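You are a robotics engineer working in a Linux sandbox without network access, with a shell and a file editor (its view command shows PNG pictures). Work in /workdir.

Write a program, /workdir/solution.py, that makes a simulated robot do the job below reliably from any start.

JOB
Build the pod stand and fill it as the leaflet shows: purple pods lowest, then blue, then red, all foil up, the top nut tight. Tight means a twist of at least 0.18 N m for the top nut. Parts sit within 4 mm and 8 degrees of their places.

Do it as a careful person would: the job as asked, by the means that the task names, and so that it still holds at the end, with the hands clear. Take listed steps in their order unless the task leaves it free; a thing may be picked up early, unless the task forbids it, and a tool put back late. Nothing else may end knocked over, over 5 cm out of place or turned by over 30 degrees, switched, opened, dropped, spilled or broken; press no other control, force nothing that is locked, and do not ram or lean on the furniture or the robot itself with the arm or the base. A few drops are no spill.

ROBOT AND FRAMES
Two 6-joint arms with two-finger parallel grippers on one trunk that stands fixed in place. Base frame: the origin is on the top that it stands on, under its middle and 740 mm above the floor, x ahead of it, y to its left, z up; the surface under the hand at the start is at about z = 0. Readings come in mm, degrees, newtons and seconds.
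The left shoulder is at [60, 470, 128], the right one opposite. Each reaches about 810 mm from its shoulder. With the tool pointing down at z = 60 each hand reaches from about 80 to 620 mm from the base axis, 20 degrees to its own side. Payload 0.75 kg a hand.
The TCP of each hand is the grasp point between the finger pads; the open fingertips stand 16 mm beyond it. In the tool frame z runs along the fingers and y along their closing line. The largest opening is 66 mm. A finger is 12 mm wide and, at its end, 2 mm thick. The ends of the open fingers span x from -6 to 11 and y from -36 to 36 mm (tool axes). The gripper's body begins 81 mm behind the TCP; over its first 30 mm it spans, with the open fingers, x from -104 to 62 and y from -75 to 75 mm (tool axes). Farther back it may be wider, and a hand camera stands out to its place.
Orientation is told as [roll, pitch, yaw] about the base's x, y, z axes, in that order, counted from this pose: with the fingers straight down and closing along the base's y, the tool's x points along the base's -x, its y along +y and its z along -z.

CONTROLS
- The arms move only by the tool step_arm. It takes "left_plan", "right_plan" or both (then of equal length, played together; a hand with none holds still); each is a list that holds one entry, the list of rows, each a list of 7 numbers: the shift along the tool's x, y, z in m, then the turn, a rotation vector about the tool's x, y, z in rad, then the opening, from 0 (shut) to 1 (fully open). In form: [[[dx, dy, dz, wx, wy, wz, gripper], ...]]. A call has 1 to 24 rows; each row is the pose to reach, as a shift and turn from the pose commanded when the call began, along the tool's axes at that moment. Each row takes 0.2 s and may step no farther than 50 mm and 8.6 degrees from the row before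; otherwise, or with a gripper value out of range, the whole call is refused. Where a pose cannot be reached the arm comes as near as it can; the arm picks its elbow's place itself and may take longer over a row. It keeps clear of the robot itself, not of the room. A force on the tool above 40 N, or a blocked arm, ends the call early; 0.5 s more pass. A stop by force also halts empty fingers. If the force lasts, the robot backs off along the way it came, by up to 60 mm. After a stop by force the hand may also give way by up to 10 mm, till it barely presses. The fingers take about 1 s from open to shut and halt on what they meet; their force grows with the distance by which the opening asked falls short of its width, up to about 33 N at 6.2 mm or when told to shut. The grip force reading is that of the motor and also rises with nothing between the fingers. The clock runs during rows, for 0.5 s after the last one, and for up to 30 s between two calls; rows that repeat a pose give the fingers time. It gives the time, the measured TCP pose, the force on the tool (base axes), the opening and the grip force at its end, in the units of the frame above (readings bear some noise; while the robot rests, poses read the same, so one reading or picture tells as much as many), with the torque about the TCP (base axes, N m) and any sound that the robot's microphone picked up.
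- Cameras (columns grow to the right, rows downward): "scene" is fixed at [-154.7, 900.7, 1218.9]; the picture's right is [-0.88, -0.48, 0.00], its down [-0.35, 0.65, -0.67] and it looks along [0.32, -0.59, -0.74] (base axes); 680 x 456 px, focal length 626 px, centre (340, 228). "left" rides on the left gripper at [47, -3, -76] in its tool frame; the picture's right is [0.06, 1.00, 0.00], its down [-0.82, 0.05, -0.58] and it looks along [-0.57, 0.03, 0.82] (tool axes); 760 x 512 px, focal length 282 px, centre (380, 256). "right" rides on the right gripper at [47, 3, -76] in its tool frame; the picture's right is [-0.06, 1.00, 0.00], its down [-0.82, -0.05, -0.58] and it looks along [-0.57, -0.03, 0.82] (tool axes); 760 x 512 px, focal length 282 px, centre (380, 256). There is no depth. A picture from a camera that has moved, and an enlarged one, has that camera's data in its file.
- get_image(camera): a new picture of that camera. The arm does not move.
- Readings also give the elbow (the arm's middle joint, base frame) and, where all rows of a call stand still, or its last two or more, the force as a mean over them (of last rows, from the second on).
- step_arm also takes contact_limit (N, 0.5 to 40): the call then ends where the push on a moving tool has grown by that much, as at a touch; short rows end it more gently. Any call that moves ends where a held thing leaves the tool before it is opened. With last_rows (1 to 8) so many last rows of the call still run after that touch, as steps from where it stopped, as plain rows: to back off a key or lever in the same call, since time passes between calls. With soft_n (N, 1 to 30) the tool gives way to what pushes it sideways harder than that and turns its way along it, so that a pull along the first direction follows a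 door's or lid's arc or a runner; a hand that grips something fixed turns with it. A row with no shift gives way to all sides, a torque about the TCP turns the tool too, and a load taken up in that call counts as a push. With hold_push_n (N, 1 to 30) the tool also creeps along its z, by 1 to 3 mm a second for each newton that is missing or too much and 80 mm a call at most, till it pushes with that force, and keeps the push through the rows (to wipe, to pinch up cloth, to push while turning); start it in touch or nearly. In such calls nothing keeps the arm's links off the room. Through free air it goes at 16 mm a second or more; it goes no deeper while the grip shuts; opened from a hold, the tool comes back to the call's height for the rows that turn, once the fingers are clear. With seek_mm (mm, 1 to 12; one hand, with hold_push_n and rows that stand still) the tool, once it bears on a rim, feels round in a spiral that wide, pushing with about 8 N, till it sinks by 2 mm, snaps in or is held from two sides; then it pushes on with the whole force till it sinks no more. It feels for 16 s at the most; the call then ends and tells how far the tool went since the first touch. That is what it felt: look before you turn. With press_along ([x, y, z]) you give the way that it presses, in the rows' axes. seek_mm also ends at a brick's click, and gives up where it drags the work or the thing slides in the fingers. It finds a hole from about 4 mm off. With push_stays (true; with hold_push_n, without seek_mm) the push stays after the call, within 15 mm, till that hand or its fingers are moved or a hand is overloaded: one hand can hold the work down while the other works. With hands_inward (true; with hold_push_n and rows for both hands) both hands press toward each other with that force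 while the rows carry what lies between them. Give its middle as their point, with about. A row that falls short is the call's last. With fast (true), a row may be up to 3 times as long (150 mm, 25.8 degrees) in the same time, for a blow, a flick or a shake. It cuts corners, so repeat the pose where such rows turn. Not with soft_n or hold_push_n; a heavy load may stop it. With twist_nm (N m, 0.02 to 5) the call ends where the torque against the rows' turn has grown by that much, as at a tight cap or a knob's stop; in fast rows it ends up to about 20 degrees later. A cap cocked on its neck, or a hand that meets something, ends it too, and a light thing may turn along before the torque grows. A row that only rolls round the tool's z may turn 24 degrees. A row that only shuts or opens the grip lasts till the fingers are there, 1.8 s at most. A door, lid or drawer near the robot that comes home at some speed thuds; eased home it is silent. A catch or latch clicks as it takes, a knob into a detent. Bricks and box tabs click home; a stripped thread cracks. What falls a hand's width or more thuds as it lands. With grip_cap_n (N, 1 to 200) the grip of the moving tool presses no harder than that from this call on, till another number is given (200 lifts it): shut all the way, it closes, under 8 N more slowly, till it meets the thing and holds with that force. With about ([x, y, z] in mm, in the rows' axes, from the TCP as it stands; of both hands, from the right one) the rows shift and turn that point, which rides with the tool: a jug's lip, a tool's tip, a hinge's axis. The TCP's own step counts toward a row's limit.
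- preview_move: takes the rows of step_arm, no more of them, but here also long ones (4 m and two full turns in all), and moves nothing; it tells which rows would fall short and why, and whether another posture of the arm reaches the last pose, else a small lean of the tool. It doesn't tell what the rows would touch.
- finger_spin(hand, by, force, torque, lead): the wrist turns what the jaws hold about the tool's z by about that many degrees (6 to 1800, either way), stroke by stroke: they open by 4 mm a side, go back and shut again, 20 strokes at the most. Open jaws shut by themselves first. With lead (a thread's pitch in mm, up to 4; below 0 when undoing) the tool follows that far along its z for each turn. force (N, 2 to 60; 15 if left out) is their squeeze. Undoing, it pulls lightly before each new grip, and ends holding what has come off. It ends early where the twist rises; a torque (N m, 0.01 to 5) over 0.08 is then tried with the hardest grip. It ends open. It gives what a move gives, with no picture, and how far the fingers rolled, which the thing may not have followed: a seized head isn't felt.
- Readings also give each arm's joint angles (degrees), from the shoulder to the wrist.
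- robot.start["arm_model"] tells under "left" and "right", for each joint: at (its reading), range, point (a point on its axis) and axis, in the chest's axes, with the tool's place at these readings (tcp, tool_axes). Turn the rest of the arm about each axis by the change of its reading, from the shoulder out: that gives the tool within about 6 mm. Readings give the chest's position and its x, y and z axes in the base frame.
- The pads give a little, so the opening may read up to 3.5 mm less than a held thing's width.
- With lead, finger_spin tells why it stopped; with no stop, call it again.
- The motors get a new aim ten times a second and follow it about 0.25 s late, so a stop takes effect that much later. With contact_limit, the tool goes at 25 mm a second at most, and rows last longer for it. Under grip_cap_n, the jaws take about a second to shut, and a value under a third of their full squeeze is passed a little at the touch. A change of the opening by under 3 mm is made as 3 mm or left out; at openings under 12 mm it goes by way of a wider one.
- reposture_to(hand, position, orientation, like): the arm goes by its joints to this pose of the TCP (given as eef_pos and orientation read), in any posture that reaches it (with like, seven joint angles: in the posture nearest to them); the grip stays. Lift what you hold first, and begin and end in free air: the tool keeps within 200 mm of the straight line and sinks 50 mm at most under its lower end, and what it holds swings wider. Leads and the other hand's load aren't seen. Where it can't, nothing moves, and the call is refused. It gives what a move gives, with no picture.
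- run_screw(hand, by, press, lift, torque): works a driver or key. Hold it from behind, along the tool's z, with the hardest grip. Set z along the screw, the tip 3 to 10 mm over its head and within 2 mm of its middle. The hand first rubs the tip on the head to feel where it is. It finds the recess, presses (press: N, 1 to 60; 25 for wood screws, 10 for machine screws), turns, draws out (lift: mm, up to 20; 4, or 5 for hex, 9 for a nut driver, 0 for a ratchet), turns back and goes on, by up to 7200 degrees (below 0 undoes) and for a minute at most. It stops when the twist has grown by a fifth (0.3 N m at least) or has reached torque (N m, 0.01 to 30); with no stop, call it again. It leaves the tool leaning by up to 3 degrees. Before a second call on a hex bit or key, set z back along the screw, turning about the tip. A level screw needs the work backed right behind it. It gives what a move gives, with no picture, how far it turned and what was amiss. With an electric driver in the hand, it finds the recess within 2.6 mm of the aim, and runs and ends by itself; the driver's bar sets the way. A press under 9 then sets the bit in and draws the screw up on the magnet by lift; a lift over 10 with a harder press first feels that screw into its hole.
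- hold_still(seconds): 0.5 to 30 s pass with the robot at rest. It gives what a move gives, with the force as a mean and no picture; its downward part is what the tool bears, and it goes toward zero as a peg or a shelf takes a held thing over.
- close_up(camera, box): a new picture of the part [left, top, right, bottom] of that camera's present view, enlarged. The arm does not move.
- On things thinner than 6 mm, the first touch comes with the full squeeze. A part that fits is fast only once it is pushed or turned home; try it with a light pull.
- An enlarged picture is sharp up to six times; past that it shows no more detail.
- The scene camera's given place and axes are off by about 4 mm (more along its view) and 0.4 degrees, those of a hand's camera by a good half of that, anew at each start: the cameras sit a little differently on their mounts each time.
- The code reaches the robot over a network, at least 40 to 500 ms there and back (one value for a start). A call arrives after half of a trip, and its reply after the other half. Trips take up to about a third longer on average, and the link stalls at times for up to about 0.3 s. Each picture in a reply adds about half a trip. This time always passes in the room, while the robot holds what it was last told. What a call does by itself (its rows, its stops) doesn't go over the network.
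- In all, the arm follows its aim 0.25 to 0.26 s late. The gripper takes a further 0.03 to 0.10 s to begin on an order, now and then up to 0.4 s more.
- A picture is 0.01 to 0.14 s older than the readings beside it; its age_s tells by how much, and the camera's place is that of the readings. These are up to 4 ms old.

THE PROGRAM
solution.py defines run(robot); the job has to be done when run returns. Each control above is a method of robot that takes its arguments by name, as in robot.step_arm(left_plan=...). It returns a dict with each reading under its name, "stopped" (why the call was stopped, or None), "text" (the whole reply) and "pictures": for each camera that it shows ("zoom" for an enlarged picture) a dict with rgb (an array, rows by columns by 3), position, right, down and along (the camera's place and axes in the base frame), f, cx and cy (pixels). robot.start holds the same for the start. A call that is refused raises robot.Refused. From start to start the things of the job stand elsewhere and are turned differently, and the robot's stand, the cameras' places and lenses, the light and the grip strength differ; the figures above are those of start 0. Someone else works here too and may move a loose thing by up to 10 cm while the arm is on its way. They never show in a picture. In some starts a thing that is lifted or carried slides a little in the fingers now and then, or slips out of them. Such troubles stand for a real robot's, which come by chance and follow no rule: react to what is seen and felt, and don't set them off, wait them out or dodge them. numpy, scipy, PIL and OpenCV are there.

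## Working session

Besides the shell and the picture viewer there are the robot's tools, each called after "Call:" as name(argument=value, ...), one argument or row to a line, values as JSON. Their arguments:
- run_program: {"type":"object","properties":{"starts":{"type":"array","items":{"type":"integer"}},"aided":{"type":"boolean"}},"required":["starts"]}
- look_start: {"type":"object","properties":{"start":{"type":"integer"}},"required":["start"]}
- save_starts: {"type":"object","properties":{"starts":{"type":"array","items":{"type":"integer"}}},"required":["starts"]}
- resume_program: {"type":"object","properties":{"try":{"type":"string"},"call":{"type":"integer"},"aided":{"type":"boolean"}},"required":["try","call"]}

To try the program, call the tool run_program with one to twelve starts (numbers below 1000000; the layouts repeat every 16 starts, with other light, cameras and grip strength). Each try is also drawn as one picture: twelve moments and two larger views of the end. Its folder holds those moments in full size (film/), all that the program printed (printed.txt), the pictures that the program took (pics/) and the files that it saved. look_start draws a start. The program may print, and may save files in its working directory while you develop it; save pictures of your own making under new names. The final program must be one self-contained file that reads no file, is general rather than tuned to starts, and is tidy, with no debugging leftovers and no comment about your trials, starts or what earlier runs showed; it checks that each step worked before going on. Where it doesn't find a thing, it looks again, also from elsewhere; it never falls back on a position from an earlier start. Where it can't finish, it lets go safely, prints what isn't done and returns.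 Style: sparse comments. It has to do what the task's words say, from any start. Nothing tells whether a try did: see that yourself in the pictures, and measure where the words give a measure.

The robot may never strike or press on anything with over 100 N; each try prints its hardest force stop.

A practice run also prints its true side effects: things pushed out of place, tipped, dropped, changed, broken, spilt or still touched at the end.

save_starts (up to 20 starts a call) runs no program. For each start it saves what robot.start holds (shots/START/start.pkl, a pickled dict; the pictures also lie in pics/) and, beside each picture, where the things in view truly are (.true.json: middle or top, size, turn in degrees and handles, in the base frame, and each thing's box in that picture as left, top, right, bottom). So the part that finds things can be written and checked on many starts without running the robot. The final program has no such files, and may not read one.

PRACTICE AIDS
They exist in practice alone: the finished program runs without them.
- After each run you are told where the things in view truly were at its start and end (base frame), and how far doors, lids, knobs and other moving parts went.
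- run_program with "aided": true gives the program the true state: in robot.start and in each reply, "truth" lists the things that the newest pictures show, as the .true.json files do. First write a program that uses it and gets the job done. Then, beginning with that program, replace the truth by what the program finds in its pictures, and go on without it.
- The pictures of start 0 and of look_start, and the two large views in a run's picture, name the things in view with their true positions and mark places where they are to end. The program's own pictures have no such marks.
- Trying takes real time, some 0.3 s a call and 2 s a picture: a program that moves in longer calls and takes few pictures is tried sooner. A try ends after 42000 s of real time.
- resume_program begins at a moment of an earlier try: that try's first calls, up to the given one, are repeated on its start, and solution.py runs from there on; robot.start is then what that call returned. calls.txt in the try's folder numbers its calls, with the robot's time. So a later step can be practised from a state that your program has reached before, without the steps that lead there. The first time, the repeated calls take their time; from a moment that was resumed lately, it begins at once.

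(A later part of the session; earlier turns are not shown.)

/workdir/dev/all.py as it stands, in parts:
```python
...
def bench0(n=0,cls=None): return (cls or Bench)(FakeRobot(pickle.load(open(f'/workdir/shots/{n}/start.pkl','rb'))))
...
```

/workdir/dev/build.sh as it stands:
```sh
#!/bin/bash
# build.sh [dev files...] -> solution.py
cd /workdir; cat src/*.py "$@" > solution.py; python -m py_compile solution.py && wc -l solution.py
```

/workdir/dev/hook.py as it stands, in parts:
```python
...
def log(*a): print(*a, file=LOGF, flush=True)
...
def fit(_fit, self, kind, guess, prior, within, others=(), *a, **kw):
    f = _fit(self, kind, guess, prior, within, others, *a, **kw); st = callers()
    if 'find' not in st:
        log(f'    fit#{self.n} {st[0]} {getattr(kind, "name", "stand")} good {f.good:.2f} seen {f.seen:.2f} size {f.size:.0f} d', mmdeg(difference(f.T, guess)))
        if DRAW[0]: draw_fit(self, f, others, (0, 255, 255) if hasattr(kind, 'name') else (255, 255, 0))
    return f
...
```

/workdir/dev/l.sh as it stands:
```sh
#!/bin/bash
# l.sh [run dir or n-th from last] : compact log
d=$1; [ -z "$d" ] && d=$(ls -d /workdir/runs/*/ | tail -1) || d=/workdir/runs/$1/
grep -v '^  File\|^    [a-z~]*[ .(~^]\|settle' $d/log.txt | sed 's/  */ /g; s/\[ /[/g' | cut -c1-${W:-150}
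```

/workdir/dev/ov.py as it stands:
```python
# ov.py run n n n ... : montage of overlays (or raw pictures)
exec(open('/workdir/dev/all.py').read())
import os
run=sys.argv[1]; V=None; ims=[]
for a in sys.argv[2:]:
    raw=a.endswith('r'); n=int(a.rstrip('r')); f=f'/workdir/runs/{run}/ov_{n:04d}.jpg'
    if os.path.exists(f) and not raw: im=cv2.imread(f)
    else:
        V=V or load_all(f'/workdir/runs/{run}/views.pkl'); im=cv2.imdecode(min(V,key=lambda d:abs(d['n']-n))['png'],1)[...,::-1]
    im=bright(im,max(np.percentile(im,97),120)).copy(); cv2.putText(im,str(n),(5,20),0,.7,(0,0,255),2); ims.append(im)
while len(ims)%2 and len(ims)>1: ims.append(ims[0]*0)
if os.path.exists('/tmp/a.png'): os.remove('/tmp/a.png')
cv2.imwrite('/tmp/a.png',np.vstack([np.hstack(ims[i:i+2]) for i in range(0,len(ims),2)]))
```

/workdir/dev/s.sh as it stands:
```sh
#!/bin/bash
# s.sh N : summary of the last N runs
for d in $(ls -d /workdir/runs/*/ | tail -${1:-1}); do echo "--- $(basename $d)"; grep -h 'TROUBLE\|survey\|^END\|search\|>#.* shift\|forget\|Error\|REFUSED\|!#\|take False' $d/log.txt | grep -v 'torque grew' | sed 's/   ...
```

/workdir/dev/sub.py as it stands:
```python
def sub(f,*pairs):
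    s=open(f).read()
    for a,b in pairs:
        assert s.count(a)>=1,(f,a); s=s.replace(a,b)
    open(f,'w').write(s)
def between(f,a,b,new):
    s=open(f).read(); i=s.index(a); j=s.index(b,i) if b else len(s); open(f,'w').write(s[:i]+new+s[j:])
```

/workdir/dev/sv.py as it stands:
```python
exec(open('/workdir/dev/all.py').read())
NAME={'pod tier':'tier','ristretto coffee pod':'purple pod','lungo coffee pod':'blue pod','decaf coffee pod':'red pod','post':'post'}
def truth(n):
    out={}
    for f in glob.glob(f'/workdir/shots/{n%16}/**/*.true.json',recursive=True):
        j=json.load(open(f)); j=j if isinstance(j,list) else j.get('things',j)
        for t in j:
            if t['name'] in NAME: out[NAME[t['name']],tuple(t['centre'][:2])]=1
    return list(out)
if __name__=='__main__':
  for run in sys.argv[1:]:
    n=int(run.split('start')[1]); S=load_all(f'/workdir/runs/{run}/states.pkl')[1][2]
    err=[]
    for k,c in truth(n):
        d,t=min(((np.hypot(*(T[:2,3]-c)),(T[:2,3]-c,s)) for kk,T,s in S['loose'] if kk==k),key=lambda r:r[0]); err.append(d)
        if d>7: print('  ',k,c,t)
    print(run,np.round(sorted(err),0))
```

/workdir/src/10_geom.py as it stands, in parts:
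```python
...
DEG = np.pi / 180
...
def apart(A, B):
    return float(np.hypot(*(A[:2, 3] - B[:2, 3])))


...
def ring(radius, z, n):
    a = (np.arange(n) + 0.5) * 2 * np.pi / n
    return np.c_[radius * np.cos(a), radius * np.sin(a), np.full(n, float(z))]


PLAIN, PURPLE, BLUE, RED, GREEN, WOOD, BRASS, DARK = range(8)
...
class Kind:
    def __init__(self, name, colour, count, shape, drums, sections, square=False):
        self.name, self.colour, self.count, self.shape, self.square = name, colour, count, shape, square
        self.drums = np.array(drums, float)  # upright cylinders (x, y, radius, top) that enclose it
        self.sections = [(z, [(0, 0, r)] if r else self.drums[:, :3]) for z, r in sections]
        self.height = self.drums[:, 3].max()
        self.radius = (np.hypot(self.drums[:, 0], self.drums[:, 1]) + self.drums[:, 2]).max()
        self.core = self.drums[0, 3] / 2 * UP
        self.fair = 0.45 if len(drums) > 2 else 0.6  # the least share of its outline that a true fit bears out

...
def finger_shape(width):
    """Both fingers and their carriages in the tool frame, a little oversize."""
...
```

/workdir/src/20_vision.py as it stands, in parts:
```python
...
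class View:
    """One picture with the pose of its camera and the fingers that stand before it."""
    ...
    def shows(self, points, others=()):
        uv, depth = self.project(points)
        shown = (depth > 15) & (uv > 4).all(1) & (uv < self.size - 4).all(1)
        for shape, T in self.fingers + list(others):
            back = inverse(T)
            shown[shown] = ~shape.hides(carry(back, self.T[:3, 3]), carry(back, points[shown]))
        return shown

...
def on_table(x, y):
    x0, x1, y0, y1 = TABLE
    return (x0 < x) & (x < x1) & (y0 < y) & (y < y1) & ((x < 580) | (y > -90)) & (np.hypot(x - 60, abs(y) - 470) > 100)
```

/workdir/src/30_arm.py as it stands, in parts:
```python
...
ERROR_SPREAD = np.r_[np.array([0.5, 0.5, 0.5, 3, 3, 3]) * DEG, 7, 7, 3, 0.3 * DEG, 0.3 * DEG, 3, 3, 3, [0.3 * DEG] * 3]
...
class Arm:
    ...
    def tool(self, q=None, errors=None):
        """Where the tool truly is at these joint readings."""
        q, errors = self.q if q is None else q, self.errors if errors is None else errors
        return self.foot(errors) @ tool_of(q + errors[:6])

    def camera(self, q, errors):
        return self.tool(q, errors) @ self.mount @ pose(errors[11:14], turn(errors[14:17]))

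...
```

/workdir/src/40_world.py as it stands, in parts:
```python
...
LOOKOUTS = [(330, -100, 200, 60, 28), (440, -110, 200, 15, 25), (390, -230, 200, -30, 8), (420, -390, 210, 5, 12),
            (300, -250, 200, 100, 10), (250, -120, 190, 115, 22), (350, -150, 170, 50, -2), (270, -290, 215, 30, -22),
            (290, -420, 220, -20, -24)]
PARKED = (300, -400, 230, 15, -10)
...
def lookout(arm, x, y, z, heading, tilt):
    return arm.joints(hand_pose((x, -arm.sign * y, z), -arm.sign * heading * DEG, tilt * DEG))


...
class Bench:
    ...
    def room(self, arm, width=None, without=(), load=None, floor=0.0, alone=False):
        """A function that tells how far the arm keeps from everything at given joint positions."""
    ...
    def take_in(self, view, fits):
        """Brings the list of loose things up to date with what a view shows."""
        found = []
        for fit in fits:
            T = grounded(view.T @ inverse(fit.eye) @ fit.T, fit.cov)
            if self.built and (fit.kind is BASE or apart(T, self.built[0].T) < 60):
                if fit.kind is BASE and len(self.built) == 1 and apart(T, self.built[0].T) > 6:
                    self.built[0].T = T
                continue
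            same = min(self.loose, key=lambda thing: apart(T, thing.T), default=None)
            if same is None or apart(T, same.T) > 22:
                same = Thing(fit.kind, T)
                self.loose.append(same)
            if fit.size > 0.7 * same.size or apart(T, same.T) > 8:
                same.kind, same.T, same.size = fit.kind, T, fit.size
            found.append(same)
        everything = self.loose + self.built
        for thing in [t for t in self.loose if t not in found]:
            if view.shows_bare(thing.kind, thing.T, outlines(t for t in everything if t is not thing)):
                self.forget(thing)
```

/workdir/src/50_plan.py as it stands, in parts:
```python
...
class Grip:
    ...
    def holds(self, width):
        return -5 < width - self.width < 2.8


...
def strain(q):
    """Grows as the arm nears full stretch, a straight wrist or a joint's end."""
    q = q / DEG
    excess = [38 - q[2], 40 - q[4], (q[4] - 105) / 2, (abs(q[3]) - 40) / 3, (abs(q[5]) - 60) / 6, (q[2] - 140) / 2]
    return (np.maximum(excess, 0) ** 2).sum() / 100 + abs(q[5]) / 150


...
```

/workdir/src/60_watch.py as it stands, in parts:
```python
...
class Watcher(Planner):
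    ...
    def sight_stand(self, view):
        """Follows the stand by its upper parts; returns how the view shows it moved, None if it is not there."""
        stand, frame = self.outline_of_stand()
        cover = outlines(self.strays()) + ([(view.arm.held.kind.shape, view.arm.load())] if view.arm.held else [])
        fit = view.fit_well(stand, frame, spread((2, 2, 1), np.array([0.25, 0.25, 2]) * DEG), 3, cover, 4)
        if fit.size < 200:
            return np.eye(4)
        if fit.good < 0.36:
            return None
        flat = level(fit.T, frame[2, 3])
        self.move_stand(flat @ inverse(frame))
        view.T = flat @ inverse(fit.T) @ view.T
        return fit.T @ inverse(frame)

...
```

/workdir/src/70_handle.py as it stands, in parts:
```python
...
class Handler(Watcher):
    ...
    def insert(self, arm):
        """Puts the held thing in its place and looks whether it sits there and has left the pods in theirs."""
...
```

View /tmp/a.png

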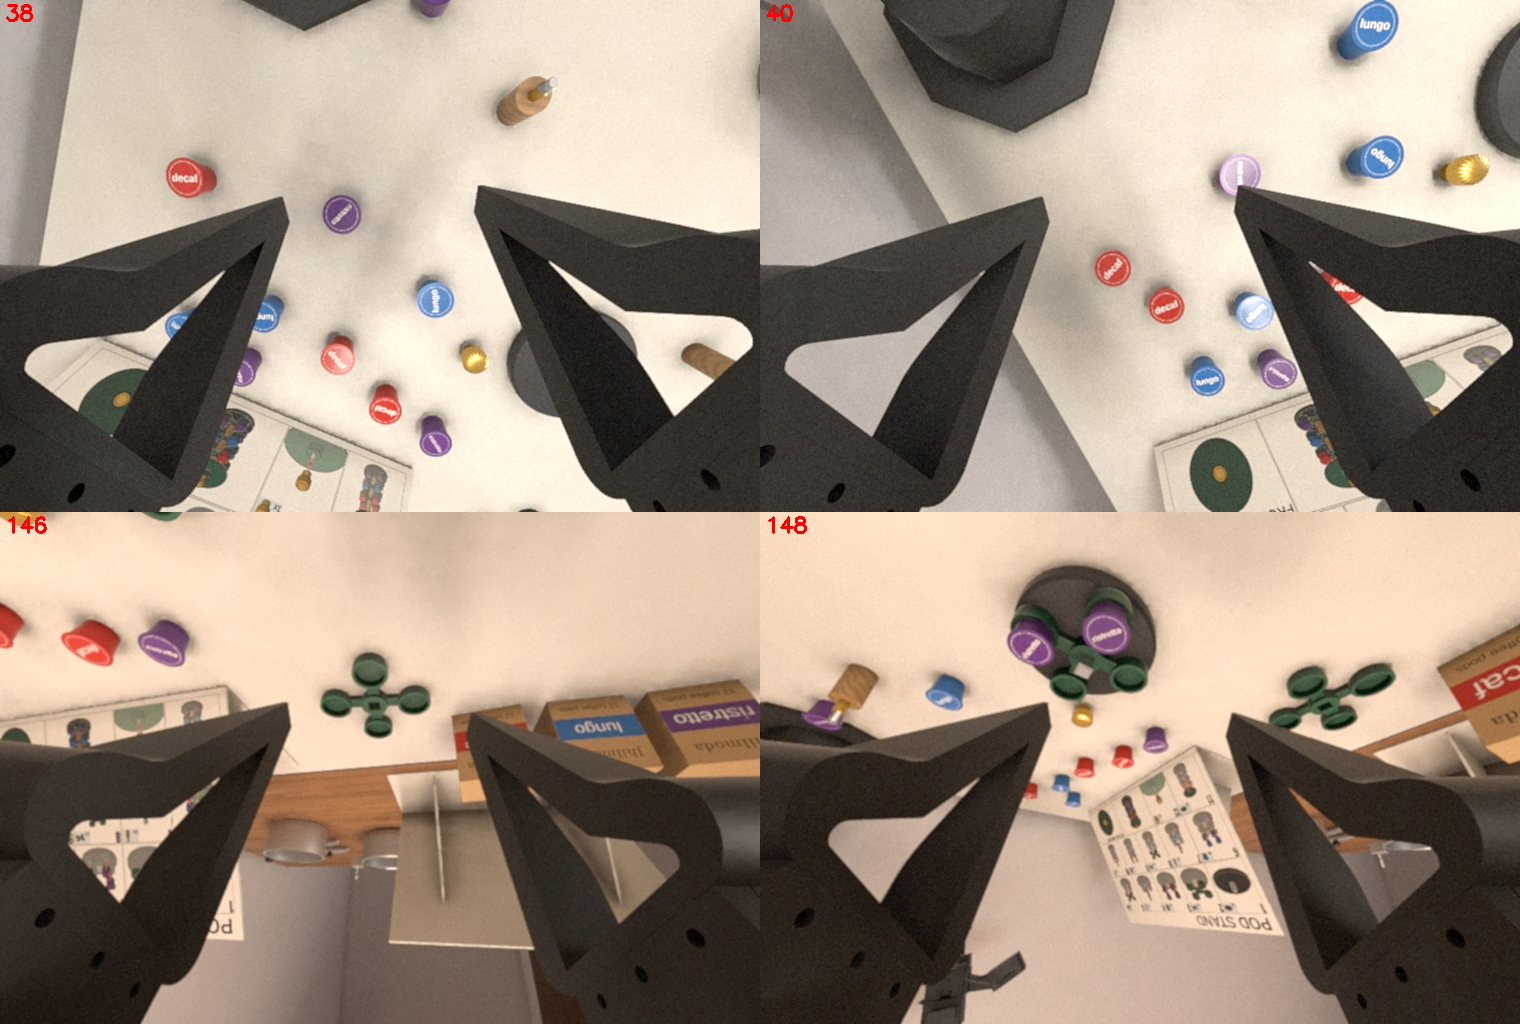

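```bash
cd /workdir && cat > dev/cov.py <<'EOF'
exec(open('/workdir/dev/sv.py').read().split("if __name__")[0])
import os
b=bench0(0); rng=np.random.default_rng(1)
xs,ys=np.arange(30,661,15),np.arange(-570,601,15); X,Y=np.meshgrid(xs,ys,indexing='ij')
C=np.c_[X.ravel(),Y.ravel(),0*X.ravel()]
offs=np.vstack([ring(19,27,6),ring(14,0,4)])
def cover(arm,spot,err):
    q=lookout(arm,*spot)
    if q is None: return None
    v=View(b.robot.start['pictures'][arm.side],arm.white); v.T=arm.camera(q,err); v.fingers=[(finger_shape(66),arm.tool(q,err))]
    ok=v.shows((C[:,None]+offs).reshape(-1,3)).reshape(len(C),-1).mean(1)>0.85
    return ok&(np.linalg.norm(C-v.T[:3,3],axis=1)<400)
errs=[rng.normal(size=17)*ERROR_SPREAD*.8 for _ in range(5)]
def cov_all(spots):
    return np.array([sum(cover(a,s,e).astype(int) for a in b.arms for s in spots) for e in errs]).min(0)
def show(n):
    n=n.reshape(X.shape); P=np.array([c for s in range(16) for k,c in truth(s)])
    for i in range(len(xs)-1,-1,-2):
        print('%3d '%xs[i]+''.join(' ' if not on_table(xs[i],ys[j]) else '#' if n[i,j]==0 and (np.abs(P-(xs[i],ys[j])).max(1)<16).any() else '.' if n[i,j]==0 else str(min(n[i,j],9)) for j in range(len(ys)-1,-1,-1)))
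if __name__=='__main__': show(cov_all(LOOKOUTS))
EOF
python dev/cov.py
```

```text
660                                                                                
630  .........1111111111...........111111111221111                                 
600  .........1111111111333221.....111111111222132                                 
570  ..........1111122333332211112222222333323244443322222211122333322211111...... 
540  ..........111222222333321112233334455554424444434443322213333322222211111.... 
510  11111..1122223332233433232233445545576655565555555554333444442222333222221111 
480  11122222222222222224444454444555557787766667755556544445544442222222222222222 
450  12222222222222222223344455545556566655567766654465544455544442112222222222222 
420  11111121111222221223334455444444465555566665566433444445544332112222222222222 
390  ..111221111111211112222344443333333444566654554432334444422221111111111111211 
360  ....122211111111112222233233332234445554455654423234443332222111122222212221. 
330  ....112233222222112221123334333333333454455453322234433332222221122222333211. 
300  ....1113333322222221223333332333233344544444333222222333332211222333333321111 
270  ...11111222232222222223332222223334344444554444322222223332222222333333311111 
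240  ......#122222222222222333222112345555554455544432111112233222222222222222111. 
210  ....111111222222222222322211..1244555544445544431..##122222222222222222211111 
180  1111111111111122221122222221...2334343333344334211111122221112222221111111111 
150  11111      11....111222222211.12222222222223344221111122221111##.111      111 
120  111           ......122222211112223222111211232222111222211......           1 
 90  .1             .....1111122122222112.....11111222221111111.####.              
 60  .              .......1111122221111..........111111111111#..##..              
 30                                                                                
```

```bash
cd /workdir && cat > dev/cov2.py <<'EOF'
exec(open('/workdir/dev/cov.py').read().split("if __name__=='__main__': show")[0])
arm=b.arms[1]; clear=b.room(arm,66,floor=120,alone=True); clearL=b.room(b.arms[0],66,floor=120,alone=True)
base=np.array([sum(cover(a,s,e).astype(int) for a in b.arms for s in LOOKOUTS) for e in errs])
want=on_table(C[:,0],C[:,1])&(C[:,1]<30)&(np.hypot(C[:,0]-60,C[:,1]+470)>125)&(np.hypot(C[:,0],C[:,1])>85)&(C[:,0]>50)
cands=[]
for _ in range(6000):
    s=(int(rng.integers(8,40))*10,-int(rng.integers(6,46))*10,int(rng.integers(18,27))*10,int(rng.integers(-12,34))*5,int(rng.integers(-5,7))*5)
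    q=lookout(arm,*s); ql=lookout(b.arms[0],*s)
    if q is None or ql is None or strain(q)>2.5 or clear(q)<30 or clearL(ql)<30: continue
    cands.append(s)
    if len(cands)>260: break
cv={s:np.array([cover(arm,s,e) for e in errs]) for s in cands}
for k in range(3):
    need=(base==0)*1.0+(base==1)*.15
    s=max(cands,key=lambda s:(cv[s]*need*want).sum()); print(s,(cv[s]*need*want).sum()/5,((base==0)*want).sum()/5,lookout(arm,*s)/DEG); base=base+cv[s]; LOOKOUTS.append(s)
    if k==1: show(cov_all(LOOKOUTS))
EOF
python dev/cov2.py
```

```text
(150, -210, 260, 5, -20) 30.79 35.8 [ 59.28  -9.5   96.85  16.63 104.06  56.72]
(380, -410, 180, -40, -20) 22.32 14.4 [ 2.48  3.46 97.34 13.39 94.12 41.69]
660                                                                                
630  ......1112111111111...........111111111221111                                 
600  ..11111112211111111333221.....111111111222132                                 
570  11111111112111122333332211112222222333323244443322223211122333322211112111111 
540  11111111112222222223333212233333344555544244444344433323133333222222122221111 
510  22222112233333332233433243344445545576655565555555555344554442222333333332222 
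480  22233333333332222224445565555555557787766667755556554556655442222232333333333 
450  23333333333333222223355566656556566655567766654465544466655542112223333333333 
420  11222232222333332224445566555544465555566665566433444445655443222333333333333 
390  ..111232222222322223333444443333333444566654554432334444433332222222222222211 
360  ....122222222222223332333233332234445554455654423234443333333222233333322222. 
330  ....112233333333223222233444333333333454455453333245544442223332233333333211. 
300  ....1113334433333222333444443333233344544444334333333444443332333444444421111 
270  ...11112333343322222334443333334434344444554444433333334443322223444444422211 
240  ...11112333322222222234443332234555555544555444432222233443222222223333332221 
210  11112222222222222222234333221123555555444455444421111233333222222222333322222 
180  12222222111112222212233333321113344343333344334212222233332112222221112222222 
150  11111      12111111223333332212232222222222334432222223333211111.221      221 
120  111           111111233333322222223222222322343333222333322111111           1 
 90  .1             1111122222332333332131111122222333332222222111111              
 60  .              11111112222233332222111...11112222222222221111111              
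 30                                                                                
(320, -360, 210, 160, -20) 5.24 1.8 [  34.26  -22.92  118.66  -16.88   72.97 -122.37]
```

```bash
cd /workdir && python - <<'EOF'
import sys; sys.path.insert(0,'/workdir/dev')
from sub import *
sub('src/40_world.py',("(290, -420, 220, -20, -24)]","(380, -410, 195, -40, -20), (290, -420, 220, -20, -24), (150, -210, 260, 5, -20)]"),
("""            same = min(self.loose, key=lambda thing: apart(T, thing.T), default=None)
            if same is None or apart(T, same.T) > 22:""","""            same = min(self.loose, key=lambda thing: apart(T, thing.T), default=None)
            doubt = np.clip(3000 / fit.size, 8, 30)
            if same is None or apart(T, same.T) > max(doubt, 25):"""),("apart(T, same.T) > 8:","apart(T, same.T) > doubt:"))
sub('src/10_geom.py',("self.fair = 0.45 if len(drums) > 2 else 0.6 ","self.fair = 0.45 if colour == BRASS or len(drums) > 2 else 0.6 "))
sub('src/50_plan.py',("return -5 < width - self.width < 2.8","return -5 < width - self.width < 5.5"))
sub('src/60_watch.py',("if fit.size < 200:\n","if fit.size < (90 if fit.good > 0.7 else 200):\n"))
EOF
cat > dev/ins.py <<'EOF'
import sys,re,glob,collections
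runs=sorted(glob.glob('/workdir/runs/*/log.txt'))[-int(sys.argv[1]):]
st=collections.defaultdict(list)
for f in runs:
    blocks=re.split(r'\n(?===)',open(f).read())
    for b in blocks:
        m=re.match(r'== #(\d+) .* loose \d+ (.*) held',b)
        if not m: continue
        seq=''.join({'1.5':'a','2.5':'b','4':'c','1':'h'}[x] if x else 't' for x in re.findall(r'rub r ([\d.]+)|touch',b))+('!' if 'TROUBLE' in b else '')
        st[m.group(2).split()[-1] if 'top' not in m.group(2) else 'top'].append(seq)
for k,v in st.items(): print(k,dict(collections.Counter(v)))
EOF
python dev/ins.py 4; grep -h 'rub r 2.5' -B1 runs/030_*/log.txt | cut -c1-130 | head -30
```

```text
tier {'abt': 2, 'at': 10, 'abc!': 1}
pod {'tt': 43, 'tth': 2, 'tabct': 1, 't!': 1, 'ttha': 1, 'tabt': 1}
post {'at': 6, 'abt': 2}
top {'at': 4}
lid {'at': 2, 'atha': 1, 'ath': 1}
nut {'at': 3, 'at!': 1}
  #58 rub r 1.5 [-0.1 -0.5 -2.3 -0.3  0.1 -0.1] w 32.2 gf 20.9 F [-0.9 -0.7  2.4] M [ 5.  9. -1.]
  #59 rub r 2.5 [-0.2 -0.3 -6.6  0.   0.1  0.1] w 32.2 gf 20.7 F [ 2.5 -6.1 -2.6] M [8. 3. 6.]
--
  #54 rub r 1.5 [ 2.3 -2.6  2.3 -1.2 -0.7  0.1] w 32.4 gf 21.7 F [  4.7 -10.9   2.8] M [7. 5. 3.]
  #55 rub r 2.5 [ 0.4  0.5  1.3 -0.2 -0.4  0.3] w 32.2 gf 21.8 F [ 3.5 -6.8  4.1] M [22. 15. -4.]
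--
  #209 rub r 1.5 [ 1.5  3.8 -0.6  0.6 -0.5  0.4] w 26.8 gf 21.9 F [-5.1 -6.1  5.1] M [-3. -4.  2.]
  #210 rub r 2.5 [-0.2 -0.8 -9.  -0.3  0.1  0.3] w 26.8 gf 22.4 F [-5.5 -8.4  1.3] M [-5.  6. -1.]
--
  #313 rub r 1.5 [ 2.8  0.4 -2.6  0.5 -0.3 -0.1] w 36.2 gf 6.6 F [-3.8 -5.2  0.6] M [ 5. -2.  6.]
  #314 rub r 2.5 [ 3.   0.4 -2.9  0.4 -0.4 -0. ] w 36.2 gf 6.7 F [-3.8 -7.1  1.7] M [ 5. -2.  2.]
--
  #57 rub r 1.5 [ 0.5  0.2 -1.7 -0.5 -0.2  0.3] w 31.7 gf 28.6 F [ 2.5 -3.3  3.6] M [21. 13.  7.]
  #58 rub r 2.5 [ 0.2  0.3 -5.6  0.1 -0.   0.1] w 31.7 gf 27.9 F [ 2.7 -5.9 -2.4] M [11.  4.  3.]
--
  #192 rub r 1.5 [ 1.2  2.8  0.3  0.9 -0.3  0.1] w 26.6 gf 28.4 F [-4.7 -7.8  2.7] M [ 4. -1.  6.]
  #193 rub r 2.5 [-0.2 -0.6 -8.9  0.  -0.  -0.1] w 26.6 gf 27.5 F [-4.3 -7.8 -1.5] M [4. 1. 5.]
--
  #343 rub r 1.5 [ 1.2 -0.9 -3.8  0.5 -0.2 -0.1] w 37.2 gf 5.3 F [-4.2 -6.3  0.2] M [-2.  8.  2.]
  #344 rub r 2.5 [ 0.6 -1.7 -7.   0.   0.   0. ] w 37.2 gf 5.3 F [-4.5 -6.9 -1.6] M [-5.  6.  2.]
```

```bash
cd /workdir
dev/build.sh dev/hook.py
```

```text
1967 solution.py
```

Call:
run_program(
  starts=[5,6,7,8,9,10],
)

```text
start 5: the program ran to its end; ended at 1374 s after 627 calls; force stops 0; side effects: none; picture: runs/031_start5/film.png
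truly, at the start (base frame, mm): pod tier middle [246.0, 213.0, 7.0], turned -68.0 degrees; ristretto coffee pod middle [166.0, -127.0, 14.0], turned 3.0 degrees; ristretto coffee pod middle [272.0, -157.0, 14.0], turned -154.0 degrees; ristretto coffee pod middle [388.0, -280.0, 14.0], turned -96.0 degrees; ristretto coffee pod middle [325.0, -498.0, 14.0], turned 81.0 degrees; post middle [473.0, 10.0, 37.0], turned 164.0 degrees; pod tier middle [265.0, 443.0, 7.0], turned 14.0 degrees; lungo coffee pod middle [327.0, -362.0, 14.0], turned -69.0 degrees; lungo coffee pod middle [505.0, -302.0, 14.0], turned -18.0 degrees; lungo coffee pod middle [581.0, 85.0, 14.0], turned 98.0 degrees; lungo coffee pod middle [240.0, -389.0, 14.0], turned -69.0 degrees; post middle [183.0, 67.0, 37.0], turned -27.0 degrees; pod tier middle [562.0, 201.0, 7.0], turned -92.0 degrees; decaf coffee pod middle [478.0, 79.0, 14.0], turned -13.0 degrees; decaf coffee pod middle [131.0, -236.0, 14.0], turned -42.0 degrees; decaf coffee pod middle [219.0, -271.0, 14.0], turned -5.0 degrees
truly, at the end (base frame, mm): pod tier middle [345.0, 20.0, 81.0], turned -4.0 degrees; ristretto coffee pod middle [394.0, 20.0, 34.0], turned -125.0 degrees; ristretto coffee pod middle [298.0, 20.0, 34.0], turned -20.0 degrees; ristretto coffee pod middle [347.0, 68.0, 34.0], turned -159.0 degrees; post middle [345.0, 20.0, 67.0], turned 177.0 degrees; pod tier middle [345.0, 20.0, 139.0], turned -2.0 degrees; lungo coffee pod middle [348.0, 67.0, 91.0], turned 22.0 degrees; lungo coffee pod middle [298.0, 23.0, 92.0], turned 65.0 degrees; post middle [345.0, 20.0, 125.0], turned -92.0 degrees; pod tier middle [345.0, 20.0, 23.0], turned -91.0 degrees; decaf coffee pod middle [347.0, 67.0, 149.0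], turned -54.0 degrees; decaf coffee pod middle [298.0, 22.0, 149.0], turned 167.0 degrees; threaded post middle [345.0, 20.0, 183.0], turned -90.0 degrees; stand roof middle [345.0, 20.0, 198.0], turned 13.0 degrees; top nut middle [345.0, 20.0, 220.0], turned 143.0 degrees; pod stand leaflet middle [664.0, -270.0, 133.0], turned -90.0 degrees
The stand is built and filled, and its nut is tight.

start 6: the program ran to its end; ended at 1285 s after 686 calls; force stops 0; side effects: none; picture: runs/031_start6/film.png
truly, at the start (base frame, mm): pod tier middle [362.0, 221.0, 7.0], turned -11.0 degrees; ristretto coffee pod middle [340.0, -343.0, 14.0], turned -1.0 degrees; ristretto coffee pod middle [220.0, -86.0, 14.0], turned 32.0 degrees; ristretto coffee pod middle [472.0, -281.0, 14.0], turned -149.0 degrees; ristretto coffee pod middle [352.0, -158.0, 14.0], turned -125.0 degrees; post middle [510.0, 24.0, 37.0], turned 100.0 degrees; pod tier middle [294.0, 412.0, 7.0], turned 87.0 degrees; lungo coffee pod middle [276.0, -177.0, 14.0], turned -139.0 degrees; lungo coffee pod middle [345.0, -487.0, 14.0], turned -170.0 degrees; lungo coffee pod middle [280.0, -334.0, 14.0], turned -175.0 degrees; lungo coffee pod middle [477.0, -378.0, 14.0], turned -159.0 degrees; post middle [525.0, -151.0, 37.0], turned 21.0 degrees; pod tier middle [562.0, 190.0, 7.0], turned 87.0 degrees; decaf coffee pod middle [456.0, -34.0, 14.0], turned -2.0 degrees; decaf coffee pod middle [94.0, -265.0, 14.0], turned 154.0 degrees; decaf coffee pod middle [400.0, -356.0, 14.0], turned 104.0 degrees
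truly, at the end (base frame, mm): pod tier middle [345.0, 20.0, 81.0], turned -5.0 degrees; ristretto coffee pod middle [394.0, 18.0, 34.0], turned 72.0 degrees; ristretto coffee pod middle [343.0, -28.0, 34.0], turned 43.0 degrees; ristretto coffee pod middle [347.0, 68.0, 34.0], turned -115.0 degrees; ristretto coffee pod middle [298.0, 22.0, 34.0], turned -140.0 degrees; post middle [345.0, 20.0, 67.0], turned 87.0 degrees; pod tier middle [345.0, 20.0, 139.0], turned -4.0 degrees; lungo coffee pod middle [348.0, 67.0, 91.0], turned -172.0 degrees; lungo coffee pod middle [298.0, 24.0, 92.0], turned 167.0 degrees; lungo coffee pod middle [341.0, -27.0, 92.0], turned -125.0 degrees; post middle [345.0, 20.0, 125.0], turned 88.0 degrees; pod tier middle [345.0, 20.0, 23.0], turned 87.0 degrees; decaf coffee pod middle [348.0, 68.0, 149.0], turned 44.0 degrees; decaf coffee pod middle [298.0, 24.0, 150.0], turned 103.0 degrees; threaded post middle [345.0, 20.0, 183.0], turned 90.0 degrees; stand roof middle [345.0, 21.0, 198.0], turned -47.0 degrees
Trying again: the fingers missed the blue pod.
Trying again: the stand is not where it was.
The stand is built and filled, and its nut is tight.

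start 7: the program ran to its end; ended at 1299 s after 680 calls; force stops 0; side effects: none; picture: runs/031_start7/film.png
truly, at the start (base frame, mm): pod tier middle [182.0, 219.0, 7.0], turned 6.0 degrees; ristretto coffee pod middle [477.0, -289.0, 14.0], turned -6.0 degrees; ristretto coffee pod middle [228.0, -79.0, 14.0], turned 137.0 degrees; ristretto coffee pod middle [366.0, -356.0, 14.0], turned -80.0 degrees; ristretto coffee pod middle [71.0, -267.0, 14.0], turned 151.0 degrees; post middle [126.0, 34.0, 37.0], turned -93.0 degrees; pod tier middle [377.0, 459.0, 7.0], turned 16.0 degrees; lungo coffee pod middle [241.0, -394.0, 14.0], turned 96.0 degrees; lungo coffee pod middle [240.0, -476.0, 14.0], turned 132.0 degrees; lungo coffee pod middle [470.0, -19.0, 14.0], turned 79.0 degrees; lungo coffee pod middle [388.0, -143.0, 14.0], turned -120.0 degrees; post middle [571.0, 181.0, 37.0], turned 32.0 degrees; pod tier middle [425.0, 264.0, 7.0], turned -72.0 degrees; decaf coffee pod middle [513.0, -476.0, 14.0], turned -174.0 degrees; decaf coffee pod middle [358.0, -482.0, 14.0], turned -173.0 degrees; decaf coffee pod middle [279.0, -269.0, 14.0], turned 22.0 degrees
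truly, at the end (base frame, mm): pod tier middle [345.0, 20.0, 139.0], turned -4.0 degrees; ristretto coffee pod middle [298.0, 18.0, 34.0], turned 28.0 degrees; ristretto coffee pod middle [344.0, 67.0, 34.0], turned 154.0 degrees; ristretto coffee pod middle [393.0, 21.0, 34.0], turned 14.0 degrees; post middle [345.0, 20.0, 125.0], turned 177.0 degrees; pod tier middle [345.0, 20.0, 81.0], turned -95.0 degrees; lungo coffee pod middle [349.0, 67.0, 92.0], turned 30.0 degrees; lungo coffee pod middle [298.0, 24.0, 92.0], turned -109.0 degrees; post middle [345.0, 20.0, 67.0], turned -3.0 degrees; pod tier middle [345.0, 20.0, 23.0], turned -89.0 degrees; decaf coffee pod middle [349.0, 67.0, 150.0], turned -72.0 degrees; decaf coffee pod middle [298.0, 23.0, 149.0], turned -9.0 degrees; threaded post middle [345.0, 20.0, 183.0], turned 180.0 degrees; stand roof middle [345.0, 20.0, 198.0], turned -69.0 degrees; top nut middle [345.0, 20.0, 220.0], turned 87.0 degrees; pod stand leaflet middle [667.0, -258.0, 133.0], turned -89.0 degrees
Trying again: the fingers missed the tier.
Trying again: the red pod does not sit right.
The stand is built and filled, and its nut is tight.

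start 8: the program ran to its end; ended at 1375 s after 683 calls; force stops 0; side effects: none; picture: runs/031_start8/film.png
truly, at the start (base frame, mm): pod tier middle [223.0, 211.0, 7.0], turned 70.0 degrees; ristretto coffee pod middle [63.0, -220.0, 14.0], turned 70.0 degrees; ristretto coffee pod middle [429.0, -304.0, 14.0], turned 140.0 degrees; ristretto coffee pod middle [394.0, -108.0, 14.0], turned 126.0 degrees; ristretto coffee pod middle [310.0, -136.0, 14.0], turned -74.0 degrees; post middle [214.0, 57.0, 37.0], turned 136.0 degrees; pod tier middle [240.0, 411.0, 7.0], turned 14.0 degrees; lungo coffee pod middle [165.0, -190.0, 14.0], turned 33.0 degrees; lungo coffee pod middle [556.0, 57.0, 14.0], turned -170.0 degrees; lungo coffee pod middle [441.0, -208.0, 14.0], turned 115.0 degrees; lungo coffee pod middle [441.0, -460.0, 14.0], turned 109.0 degrees; post middle [585.0, -23.0, 37.0], turned 69.0 degrees; pod tier middle [510.0, 191.0, 7.0], turned 172.0 degrees; decaf coffee pod middle [185.0, -30.0, 14.0], turned 46.0 degrees; decaf coffee pod middle [521.0, -222.0, 14.0], turned 65.0 degrees; decaf coffee pod middle [280.0, -238.0, 14.0], turned 87.0 degrees
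truly, at the end (base frame, mm): pod tier middle [345.0, 20.0, 81.0], turned -3.0 degrees; ristretto coffee pod middle [297.0, 21.0, 34.0], turned -143.0 degrees; ristretto coffee pod middle [346.0, 69.0, 34.0], turned 142.0 degrees; post middle [345.0, 20.0, 67.0], turned 88.0 degrees; pod tier middle [345.0, 20.0, 139.0], turned 90.0 degrees; lungo coffee pod middle [298.0, 23.0, 91.0], turned 156.0 degrees; lungo coffee pod middle [347.0, 68.0, 92.0], turned 115.0 degrees; post middle [345.0, 20.0, 125.0], turned 90.0 degrees; pod tier middle [345.0, 20.0, 23.0], turned 180.0 degrees; decaf coffee pod middle [298.0, 20.0, 149.0], turned 98.0 degrees; decaf coffee pod middle [345.0, 67.0, 149.0], turned 148.0 degrees; threaded post middle [345.0, 20.0, 183.0], turned 2.0 degrees; stand roof middle [345.0, 20.0, 198.0], turned 70.0 degrees; top nut middle [345.0, 20.0, 220.0], turned 177.0 degrees; pod stand leaflet middle [664.0, -270.0, 133.0], turned -90.0 degrees; lungo pod carton middle [695.0, 350.0, 50.0], turned -92.0 degrees
The stand is built and filled, and its nut is tight.

start 9: the program ran to its end; ended at 1261 s after 607 calls; force stops 0; side effects: none; picture: runs/031_start9/film.png
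truly, at the start (base frame, mm): pod tier middle [284.0, 164.0, 7.0], turned -24.0 degrees; ristretto coffee pod middle [405.0, -138.0, 14.0], turned 87.0 degrees; ristretto coffee pod middle [492.0, -236.0, 14.0], turned 165.0 degrees; ristretto coffee pod middle [299.0, -521.0, 14.0], turned -134.0 degrees; ristretto coffee pod middle [303.0, -432.0, 14.0], turned 105.0 degrees; post middle [478.0, -80.0, 37.0], turned -112.0 degrees; pod tier middle [260.0, 392.0, 7.0], turned -55.0 degrees; lungo coffee pod middle [221.0, -471.0, 14.0], turned 157.0 degrees; lungo coffee pod middle [346.0, -204.0, 14.0], turned -49.0 degrees; lungo coffee pod middle [425.0, -241.0, 14.0], turned -10.0 degrees; lungo coffee pod middle [110.0, -136.0, 14.0], turned -160.0 degrees; post middle [563.0, -59.0, 37.0], turned 56.0 degrees; pod tier middle [539.0, 163.0, 7.0], turned -3.0 degrees; decaf coffee pod middle [152.0, -75.0, 14.0], turned 86.0 degrees; decaf coffee pod middle [414.0, -338.0, 14.0], turned -52.0 degrees; decaf coffee pod middle [460.0, -435.0, 14.0], turned 150.0 degrees
truly, at the end (base frame, mm): pod tier middle [345.0, -30.0, 81.0], turned -5.0 degrees; ristretto coffee pod middle [297.0, -30.0, 34.0], turned 104.0 degrees; ristretto coffee pod middle [345.0, 19.0, 34.0], turned -164.0 degrees; ristretto coffee pod middle [393.0, -29.0, 34.0], turned -28.0 degrees; post middle [345.0, -30.0, 67.0], turned -92.0 degrees; pod tier middle [345.0, -30.0, 139.0], turned -1.0 degrees; lungo coffee pod middle [393.0, -34.0, 92.0], turned -43.0 degrees; lungo coffee pod middle [298.0, -26.0, 92.0], turned -82.0 degrees; lungo coffee pod middle [342.0, -77.0, 91.0], turned 46.0 degrees; lungo coffee pod middle [349.0, 17.0, 92.0], turned -135.0 degrees; post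 middle [345.0, -30.0, 125.0], turned 88.0 degrees; pod tier middle [345.0, -30.0, 23.0], turned 1.0 degrees; decaf coffee pod middle [346.0, 17.0, 150.0], turned 98.0 degrees; decaf coffee pod middle [298.0, -29.0, 149.0], turned -128.0 degrees; threaded post middle [345.0, -30.0, 183.0], turned -179.0 degrees; stand roof middle [345.0, -30.0, 198.0], turned 96.0 degrees
The stand is built and filled, and its nut is tight.

start 10: the program ran to its end; ended at 1280 s after 681 calls; force stops 0; side effects: none; picture: runs/031_start10/film.png
truly, at the start (base frame, mm): pod tier middle [154.0, 128.0, 7.0], turned -85.0 degrees; ristretto coffee pod middle [138.0, -304.0, 14.0], turned 67.0 degrees; ristretto coffee pod middle [285.0, -120.0, 14.0], turned 22.0 degrees; ristretto coffee pod middle [238.0, -297.0, 14.0], turned 25.0 degrees; ristretto coffee pod middle [359.0, -263.0, 14.0], turned -20.0 degrees; post middle [599.0, 97.0, 37.0], turned 72.0 degrees; pod tier middle [238.0, 390.0, 7.0], turned 120.0 degrees; lungo coffee pod middle [486.0, -123.0, 14.0], turned -8.0 degrees; lungo coffee pod middle [350.0, -156.0, 14.0], turned 88.0 degrees; lungo coffee pod middle [217.0, -84.0, 14.0], turned -33.0 degrees; lungo coffee pod middle [286.0, -491.0, 14.0], turned 173.0 degrees; post middle [489.0, 49.0, 37.0], turned 102.0 degrees; pod tier middle [472.0, 244.0, 7.0], turned -36.0 degrees; decaf coffee pod middle [584.0, 21.0, 14.0], turned -113.0 degrees; decaf coffee pod middle [195.0, -190.0, 14.0], turned -12.0 degrees; decaf coffee pod middle [454.0, -282.0, 14.0], turned -44.0 degrees
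truly, at the end (base frame, mm): pod tier middle [345.0, 20.0, 23.0], turned -91.0 degrees; ristretto coffee pod middle [393.0, 20.0, 34.0], turned -56.0 degrees; ristretto coffee pod middle [344.0, -29.0, 34.0], turned 38.0 degrees; ristretto coffee pod middle [297.0, 21.0, 34.0], turned -6.0 degrees; post middle [345.0, 20.0, 125.0], turned 92.0 degrees; pod tier middle [345.0, 20.0, 139.0], turned 89.0 degrees; lungo coffee pod middle [298.0, 22.0, 92.0], turned 75.0 degrees; lungo coffee pod middle [343.0, -27.0, 92.0], turned -22.0 degrees; lungo coffee pod middle [393.0, 18.0, 92.0], turned -86.0 degrees; post middle [345.0, 20.0, 67.0], turned 89.0 degrees; pod tier middle [345.0, 20.0, 81.0], turned -92.0 degrees; decaf coffee pod middle [344.0, -27.0, 150.0], turned 18.0 degrees; decaf coffee pod middle [297.0, 21.0, 150.0], turned 46.0 degrees; threaded post middle [345.0, 20.0, 183.0], turned -86.0 degrees; stand roof middle [345.0, 20.0, 198.0], turned -49.0 degrees; top nut middle [345.0, 20.0, 220.0], turned 167.0 degrees
The stand is built and filled, and its nut is tight.
```

```bash
cd /workdir; dev/s.sh 6; python dev/ins.py 6
```

```text
--- 031_start10
 #48 survey 21 things; missing [] surplus []
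 #158 take False w 66.0 q [-46.8 32.2 70.6 9.6 53.5 -20.5]
END #681 t 1280.0 cpu 115
--- 031_start5
 #48 survey 21 things; missing [] surplus []
 >#90 forget purple pod [274.3 -157.4 0. ] lean 0['take_in', 'scan', 'scan_from']
 #90 take False w 66.0 q [-70.7 45.9 46.9 -1.5 61.7 5.6]
END #627 t 1373.7 cpu 120
--- 031_start6
 #48 survey 21 things; missing [] surplus []
TROUBLE #215 the fingers missed the blue pod
 >#222 forget blue pod [483.6 -378.4 0. ] lean 0['take_in', 'scan', 'scan_from']
 #222 take False w 65.6 q [17.9 4.9 110.7 -13. 48.4 41.2]
TROUBLE #449 the stand is not where it was
END #686 t 1285.0 cpu 131
--- 031_start7
 #48 survey 21 things; missing [] surplus []
TROUBLE #193 the fingers missed the tier
TROUBLE #373 the red pod does not sit right
 >#379 forget tier [180.5 221.3 0. ] lean 0['take_in', 'scan', 'scan_from']
 #379 take False w 66.0 q [58. 12.7 75.5 -2.6 66.2 -2.9]
 >#379 shift red pod [347.4 -25.1 144.8] lean 22
 #381 take False w 66.0 q [61.3 15.8 69.1 -9.8 75.2 16.1]
END #680 t 1299.2 cpu 127
--- 031_start8
 #48 survey 21 things; missing [] surplus []
END #683 t 1375.2 cpu 125
--- 031_start9
 #48 survey 21 things; missing [] surplus []
END #607 t 1260.6 cpu 119
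tier {'at': 15, 'atha': 1, 'ath': 2}
pod {'tt': 66, 'tat': 2, '!': 1, 'tth': 1, 'tt!': 1, 'tabt': 2}
post {'abt': 1, 'at': 10, 'ath': 1}
top {'at': 6}
lid {'at': 5, 'ath': 1}
nut {'at': 6}
```

```bash
cd /workdir && W=150 dev/l.sh 031_start6 | grep -B5 -A3 'TROUBLE #215'; W=150 dev/l.sh 031_start6 | grep -A3 '>#222 forget'; echo; W=150 dev/l.sh 031_start6 | grep -B9 -A16 'TROUBLE #449' | grep -v judge; echo ==== 7;  W=150 dev/l.sh 031_start7 | grep -B5 -A2 'TROUBLE #193'; W=150 dev/l.sh 031_start7 | grep -B14 -A42 'TROUBLE #373'
```

```text
== #208 t 360.0 cpu 73 built 8 loose 13 
 >#208 take blue pod [484.4 -378.4 0. ] lean 0 right tilt 19 heading 43 cost 0.7
 fit#211 sight blue pod good 0.97 seen 1.00 size 302 d [-0.2 -0.2 0.2 -0.6 0.6 0. ]
 #215 set_fingers w 0.0 gf 25.7 F [-1.5 -0.2 0.9] M [3. -4. 3.]
 #215 take raised Trouble: the fingers missed the blue pod
TROUBLE #215 the fingers missed the blue pod
 #216 set_fingers w 20.0 gf 0.0 F [-0.9 0.5 1. ] M [-4. -6. -8.]
 >#218 inspect 
 fit#220 sight_stand stand good 0.78 seen 0.98 size 1338 d [-0.8 -1.8 1. -0.1 -0. -0. ]
 >#222 forget blue pod [483.6 -378.4 0. ] lean 0['take_in', 'scan', 'scan_from']
 #222 take False w 65.6 q [17.9 4.9 110.7 -13. 48.4 41.2]
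== #222 t 395.6 cpu 83 built 8 loose 13 
 >#222 take blue pod [520.2 -311.1 0. ] lean 0 right tilt 19 heading 15 cost 0.5

== #438 t 734.2 cpu 112 built 17 loose 4 
 >#438 take red pod [97.7 -265.1 0. ] lean 0 right tilt 26 heading 165 cost 2.5
 fit#440 sight red pod good 0.64 seen 1.00 size 320 d [-0.2 0.1 0.4 -0.3 -0.5 0. ]
 #445 set_fingers w 37.2 gf 5.3 F [2.5 4.6 -0.5] M [6. 8. 9.]
 #446 take True w 37.2 q [56.6 -17.2 140.9 26.5 67.7 -117.9]
== #446 t 749.7 cpu 113 built 17 loose 3 red pod held
 fit#449 sight_held red pod good 0.93 seen 1.00 size 480 d [-0.5 -1.1 2.3 -0.5 0.4 0. ]
 fit#449 sight_stand stand good 0.36 seen 0.40 size 1299 d [-0.1 -1. 2.1 -0.8 0.1 -0.2]
TROUBLE #449 the stand is not where it was
 #450 set_fingers w 37.2 gf 5.7 F [1.9 3.2 3. ] M [-13. -3. 4.]
 >#450 inspect 
 fit#454 sight_stand stand good 0.77 seen 1.00 size 1587 d [1. 0.1 -0.1 -0.1 0.5 -0.4]
 #454 inspect built 17
== #454 t 766.4 cpu 114 built 17 loose 3 red pod held
 fit#458 sight_held red pod good 0.95 seen 1.00 size 480 d [0. 0. 0. 0.1 0. -0. ]
 fit#458 sight_stand stand good 0.47 seen 0.40 size 1282 d [-0.9 -1.8 2. -0.5 0.3 1. ]
 #462 touch [-0.3 1.1 4.1 0.3 0. 0.1] w 37.2 gf 5.7 F [5. 9.7 2.4] M [-7. 4. -3.]
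 #463 rub r 1.5 [-0.7 0.2 -7.6 0. -0. 0. ] w 37.2 gf 5.9 F [-5. -9.8 -3.7] M [12. 1. 4.]
 #464 touch [-1.3 0.4 -3.1 -0.2 0.3 0.1] w 34.8 gf 7.2 F [-4.6 -6.6 0.4] M [6. -11. -5.]
 #465 set_fingers w 46.8 gf 0.0 F [-0.8 -0.5 1.5] M [-5. -3. -6.]
 #468 set_fingers w 65.6 gf 0.1 F [4.7 8.6 1.6] M [-8. 0. -7.]
==== 7
== #187 t 336.2 cpu 68 built 7 loose 14 
 >#187 take tier [179.7 222.7 0. ] lean 0 left tilt 19 heading -128 cost 1.6
 fit#189 sight tier good 0.63 seen 0.98 size 1447 d [0.8 -1.4 1.3 -0. -0. -0.1]
 #193 set_fingers w 0.0 gf 24.6 F [-2.1 3.8 0.8] M [-3. -3. 4.]
 #193 take raised Trouble: the fingers missed the tier
TROUBLE #193 the fingers missed the tier
 #194 set_fingers w 20.0 gf 0.1 F [-0.4 3. 0.8] M [2. 0. -10.]
 >#197 inspect 
== #350 t 619.9 cpu 93 built 14 loose 8 
 >#350 take red pod [514.8 -476.8 0. ] lean 0 right tilt 19 heading -0 cost 0.6
 fit#352 sight red pod good 0.99 seen 1.00 size 305 d [-0.2 -0. 0.3 -0.2 0.9 0. ]
 #357 set_fingers w 37.2 gf 7.3 F [-6.1 0. 0.3] M [7. -6. -9.]
 #358 take True w 37.2 q [0.9 11.6 104.9 -4.2 44.9 1. ]
== #358 t 639.2 cpu 97 built 14 loose 7 red pod held
 fit#361 sight_held red pod good 0.95 seen 0.99 size 452 d [-1. -1.2 1.6 -2.2 1.5 -0. ]
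 fit#361 sight_stand stand good 0.65 seen 0.43 size 662 d [-0.1 0.3 0.9 0. 0.2 0.7]
 #367 touch [1.5 -1. 0.5 0.2 -0.2 -0.2] w 35.0 gf 7.9 F [1.3 2.7 5.7] M [-4. 1. 4.]
 #368 touch [1.6 -0.7 3.5 0.3 -0.3 -0.3] w 35.0 gf 7.6 F [2.9 1.8 5.6] M [-9. -5. 2.]
 #369 set_fingers w 47.1 gf 0.0 F [0.8 -0.8 1.9] M [-4. 4. 7.]
 #372 set_fingers w 66.0 gf 0.1 F [-1. -2.5 -3.5] M [6. -1. 8.]
 fit#373 sight_stand stand good 0.70 seen 0.87 size 1039 d [0.3 -0.3 1.1 0.1 -0.1 0.4]
 fit#373 judge red pod good 0.99 seen 1.00 size 251 d [0.9 0.4 7.5 13.9 -12.4 0. ]
TROUBLE #373 the red pod does not sit right
 >#373 inspect 
 fit#376 sight_stand stand good 0.69 seen 0.94 size 1317 d [0.4 1.9 0.9 -0.1 0.2 -0.1]
 fit#376 judge tier good 0.65 seen 0.88 size 1073 d [0.1 0. 0. -0.1 0. 0. ]
 fit#376 judge red pod good 0.50 seen 0.72 size 171 d [0.6 1.7 2.5 -5.7 -5.8 -0. ]
 #376 inspect built 14
== #376 t 668.7 cpu 99 built 14 loose 8 
 >#376 take red pod [346.5 -26.8 138.9] lean 0 right tilt 26 heading 60 cost 0.4
 >#379 forget tier [180.5 221.3 0. ] lean 0['take_in', 'scan', 'scan_from']
 fit#379 judge red pod good 0.98 seen 1.00 size 256 d [0.7 -1.1 9.4 14.8 -13.7 0. ]
 fit#379 sight red pod good 1.00 seen 1.00 size 256 d [0.9 1.7 5.9 15.5 -15.4 -0.1]
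 #379 take False w 66.0 q [58. 12.7 75.5 -2.6 66.2 -2.9]
== #379 t 677.9 cpu 101 built 14 loose 7 
 >#379 shift red pod [347.4 -25.1 144.8] lean 22
 >#379 take red pod [347.4 -25.1 144.8] lean 22 right tilt 21 heading 46 cost 0.2
 fit#381 judge red pod good 0.77 seen 0.72 size 214 d [1. -0.2 2.6 5.2 -3.8 -0. ]
 #381 take False w 66.0 q [61.3 15.8 69.1 -9.8 75.2 16.1]
== #381 t 682.0 cpu 103 built 15 loose 6 
 >#381 take red pod [230. 72.2 0. ] lean 0 left tilt 19 heading -102 cost 0.7
 fit#385 sight red pod good 0.97 seen 1.00 size 311 d [0. 0.1 0.2 0.6 -0.1 0. ]
 #392 set_fingers w 37.2 gf 5.5 F [2.1 -4.4 -0.7] M [0. -8. -1.]
 #393 take True w 37.2 q [-62.4 10.6 106.1 -13.8 48.9 47.5]
== #393 t 706.6 cpu 106 built 15 loose 5 red pod held
 fit#397 sight_held red pod good 0.89 seen 1.00 size 476 d [-1. 1.3 1.4 1.9 1.2 -0. ]
 fit#397 sight_stand stand good 0.59 seen 0.67 size 1601 d [-0.5 0.3 0.7 -0.2 -0.2 0.3]
 #403 touch [-0.5 0.4 1.1 -0.1 -0.1 0.1] w 37.2 gf 6.0 F [5.3 -8.8 1.4] M [4. 11. 5.]
 #404 touch [-0.3 0.3 0.7 -0.1 -0.1 0. ] w 37.2 gf 6.0 F [-0.9 0.1 3.1] M [2. 8. 3.]
 #405 set_fingers w 47.2 gf 0.0 F [1.5 -1.6 2.7] M [1. 0. 4.]
 #408 set_fingers w 66.0 gf 0.2 F [-0.9 1.4 -3.8] M [-2. -6. 4.]
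 fit#409 sight_stand stand good 0.69 seen 0.64 size 1296 d [-0.3 0.1 1. 0.3 0. -0.7]
 fit#409 judge red pod good 0.98 seen 0.69 size 231 d [0. -0.7 -0.8 -0.1 0.7 -0. ]
 fit#409 judge red pod good 0.94 seen 0.72 size 235 d [0.4 0.1 -0.2 1.1 -0.2 0. ]
== #409 t 728.2 cpu 107 built 16 loose 5 
 >#409 take red pod [279. -266.9 0. ] lean 0 right tilt 19 heading 90 cost 1.0
 fit#412 sight red pod good 0.96 seen 1.00 size 307 d [-0. -0.3 1.5 -0.9 0. 0. ]
 #418 set_fingers w 37.2 gf 7.2 F [3.1 0.8 2.2] M [-2. 5. 8.]
 #419 take True w 37.2 q [33.7 -9.9 131.8 16.7 50.3 -69.2]
== #419 t 748.4 cpu 109 built 16 loose 4 red pod held
 fit#423 sight_held red pod good 0.94 seen 0.98 size 456 d [-0.6 -0.6 2. -2.3 1. 0. ]
 fit#423 sight_stand stand good 0.58 seen 0.67 size 1485 d [-0.1 -1.8 1.3 -0.6 0.5 -0.3]
 #429 touch [0.7 0.2 1.1 0.1 -0.1 -0.2] w 37.2 gf 6.9 F [5. 7.8 2.9] M [-6. 7. 7.]
 #430 touch [0.1 0.3 1.1 0.2 0. -0.2] w 37.2 gf 7.0 F [1. 1.3 3.3] M [-11. 1. -4.]
 #431 set_fingers w 47.2 gf 0.0 F [1.6 2.6 3.3] M [-11. 4. -4.]
```

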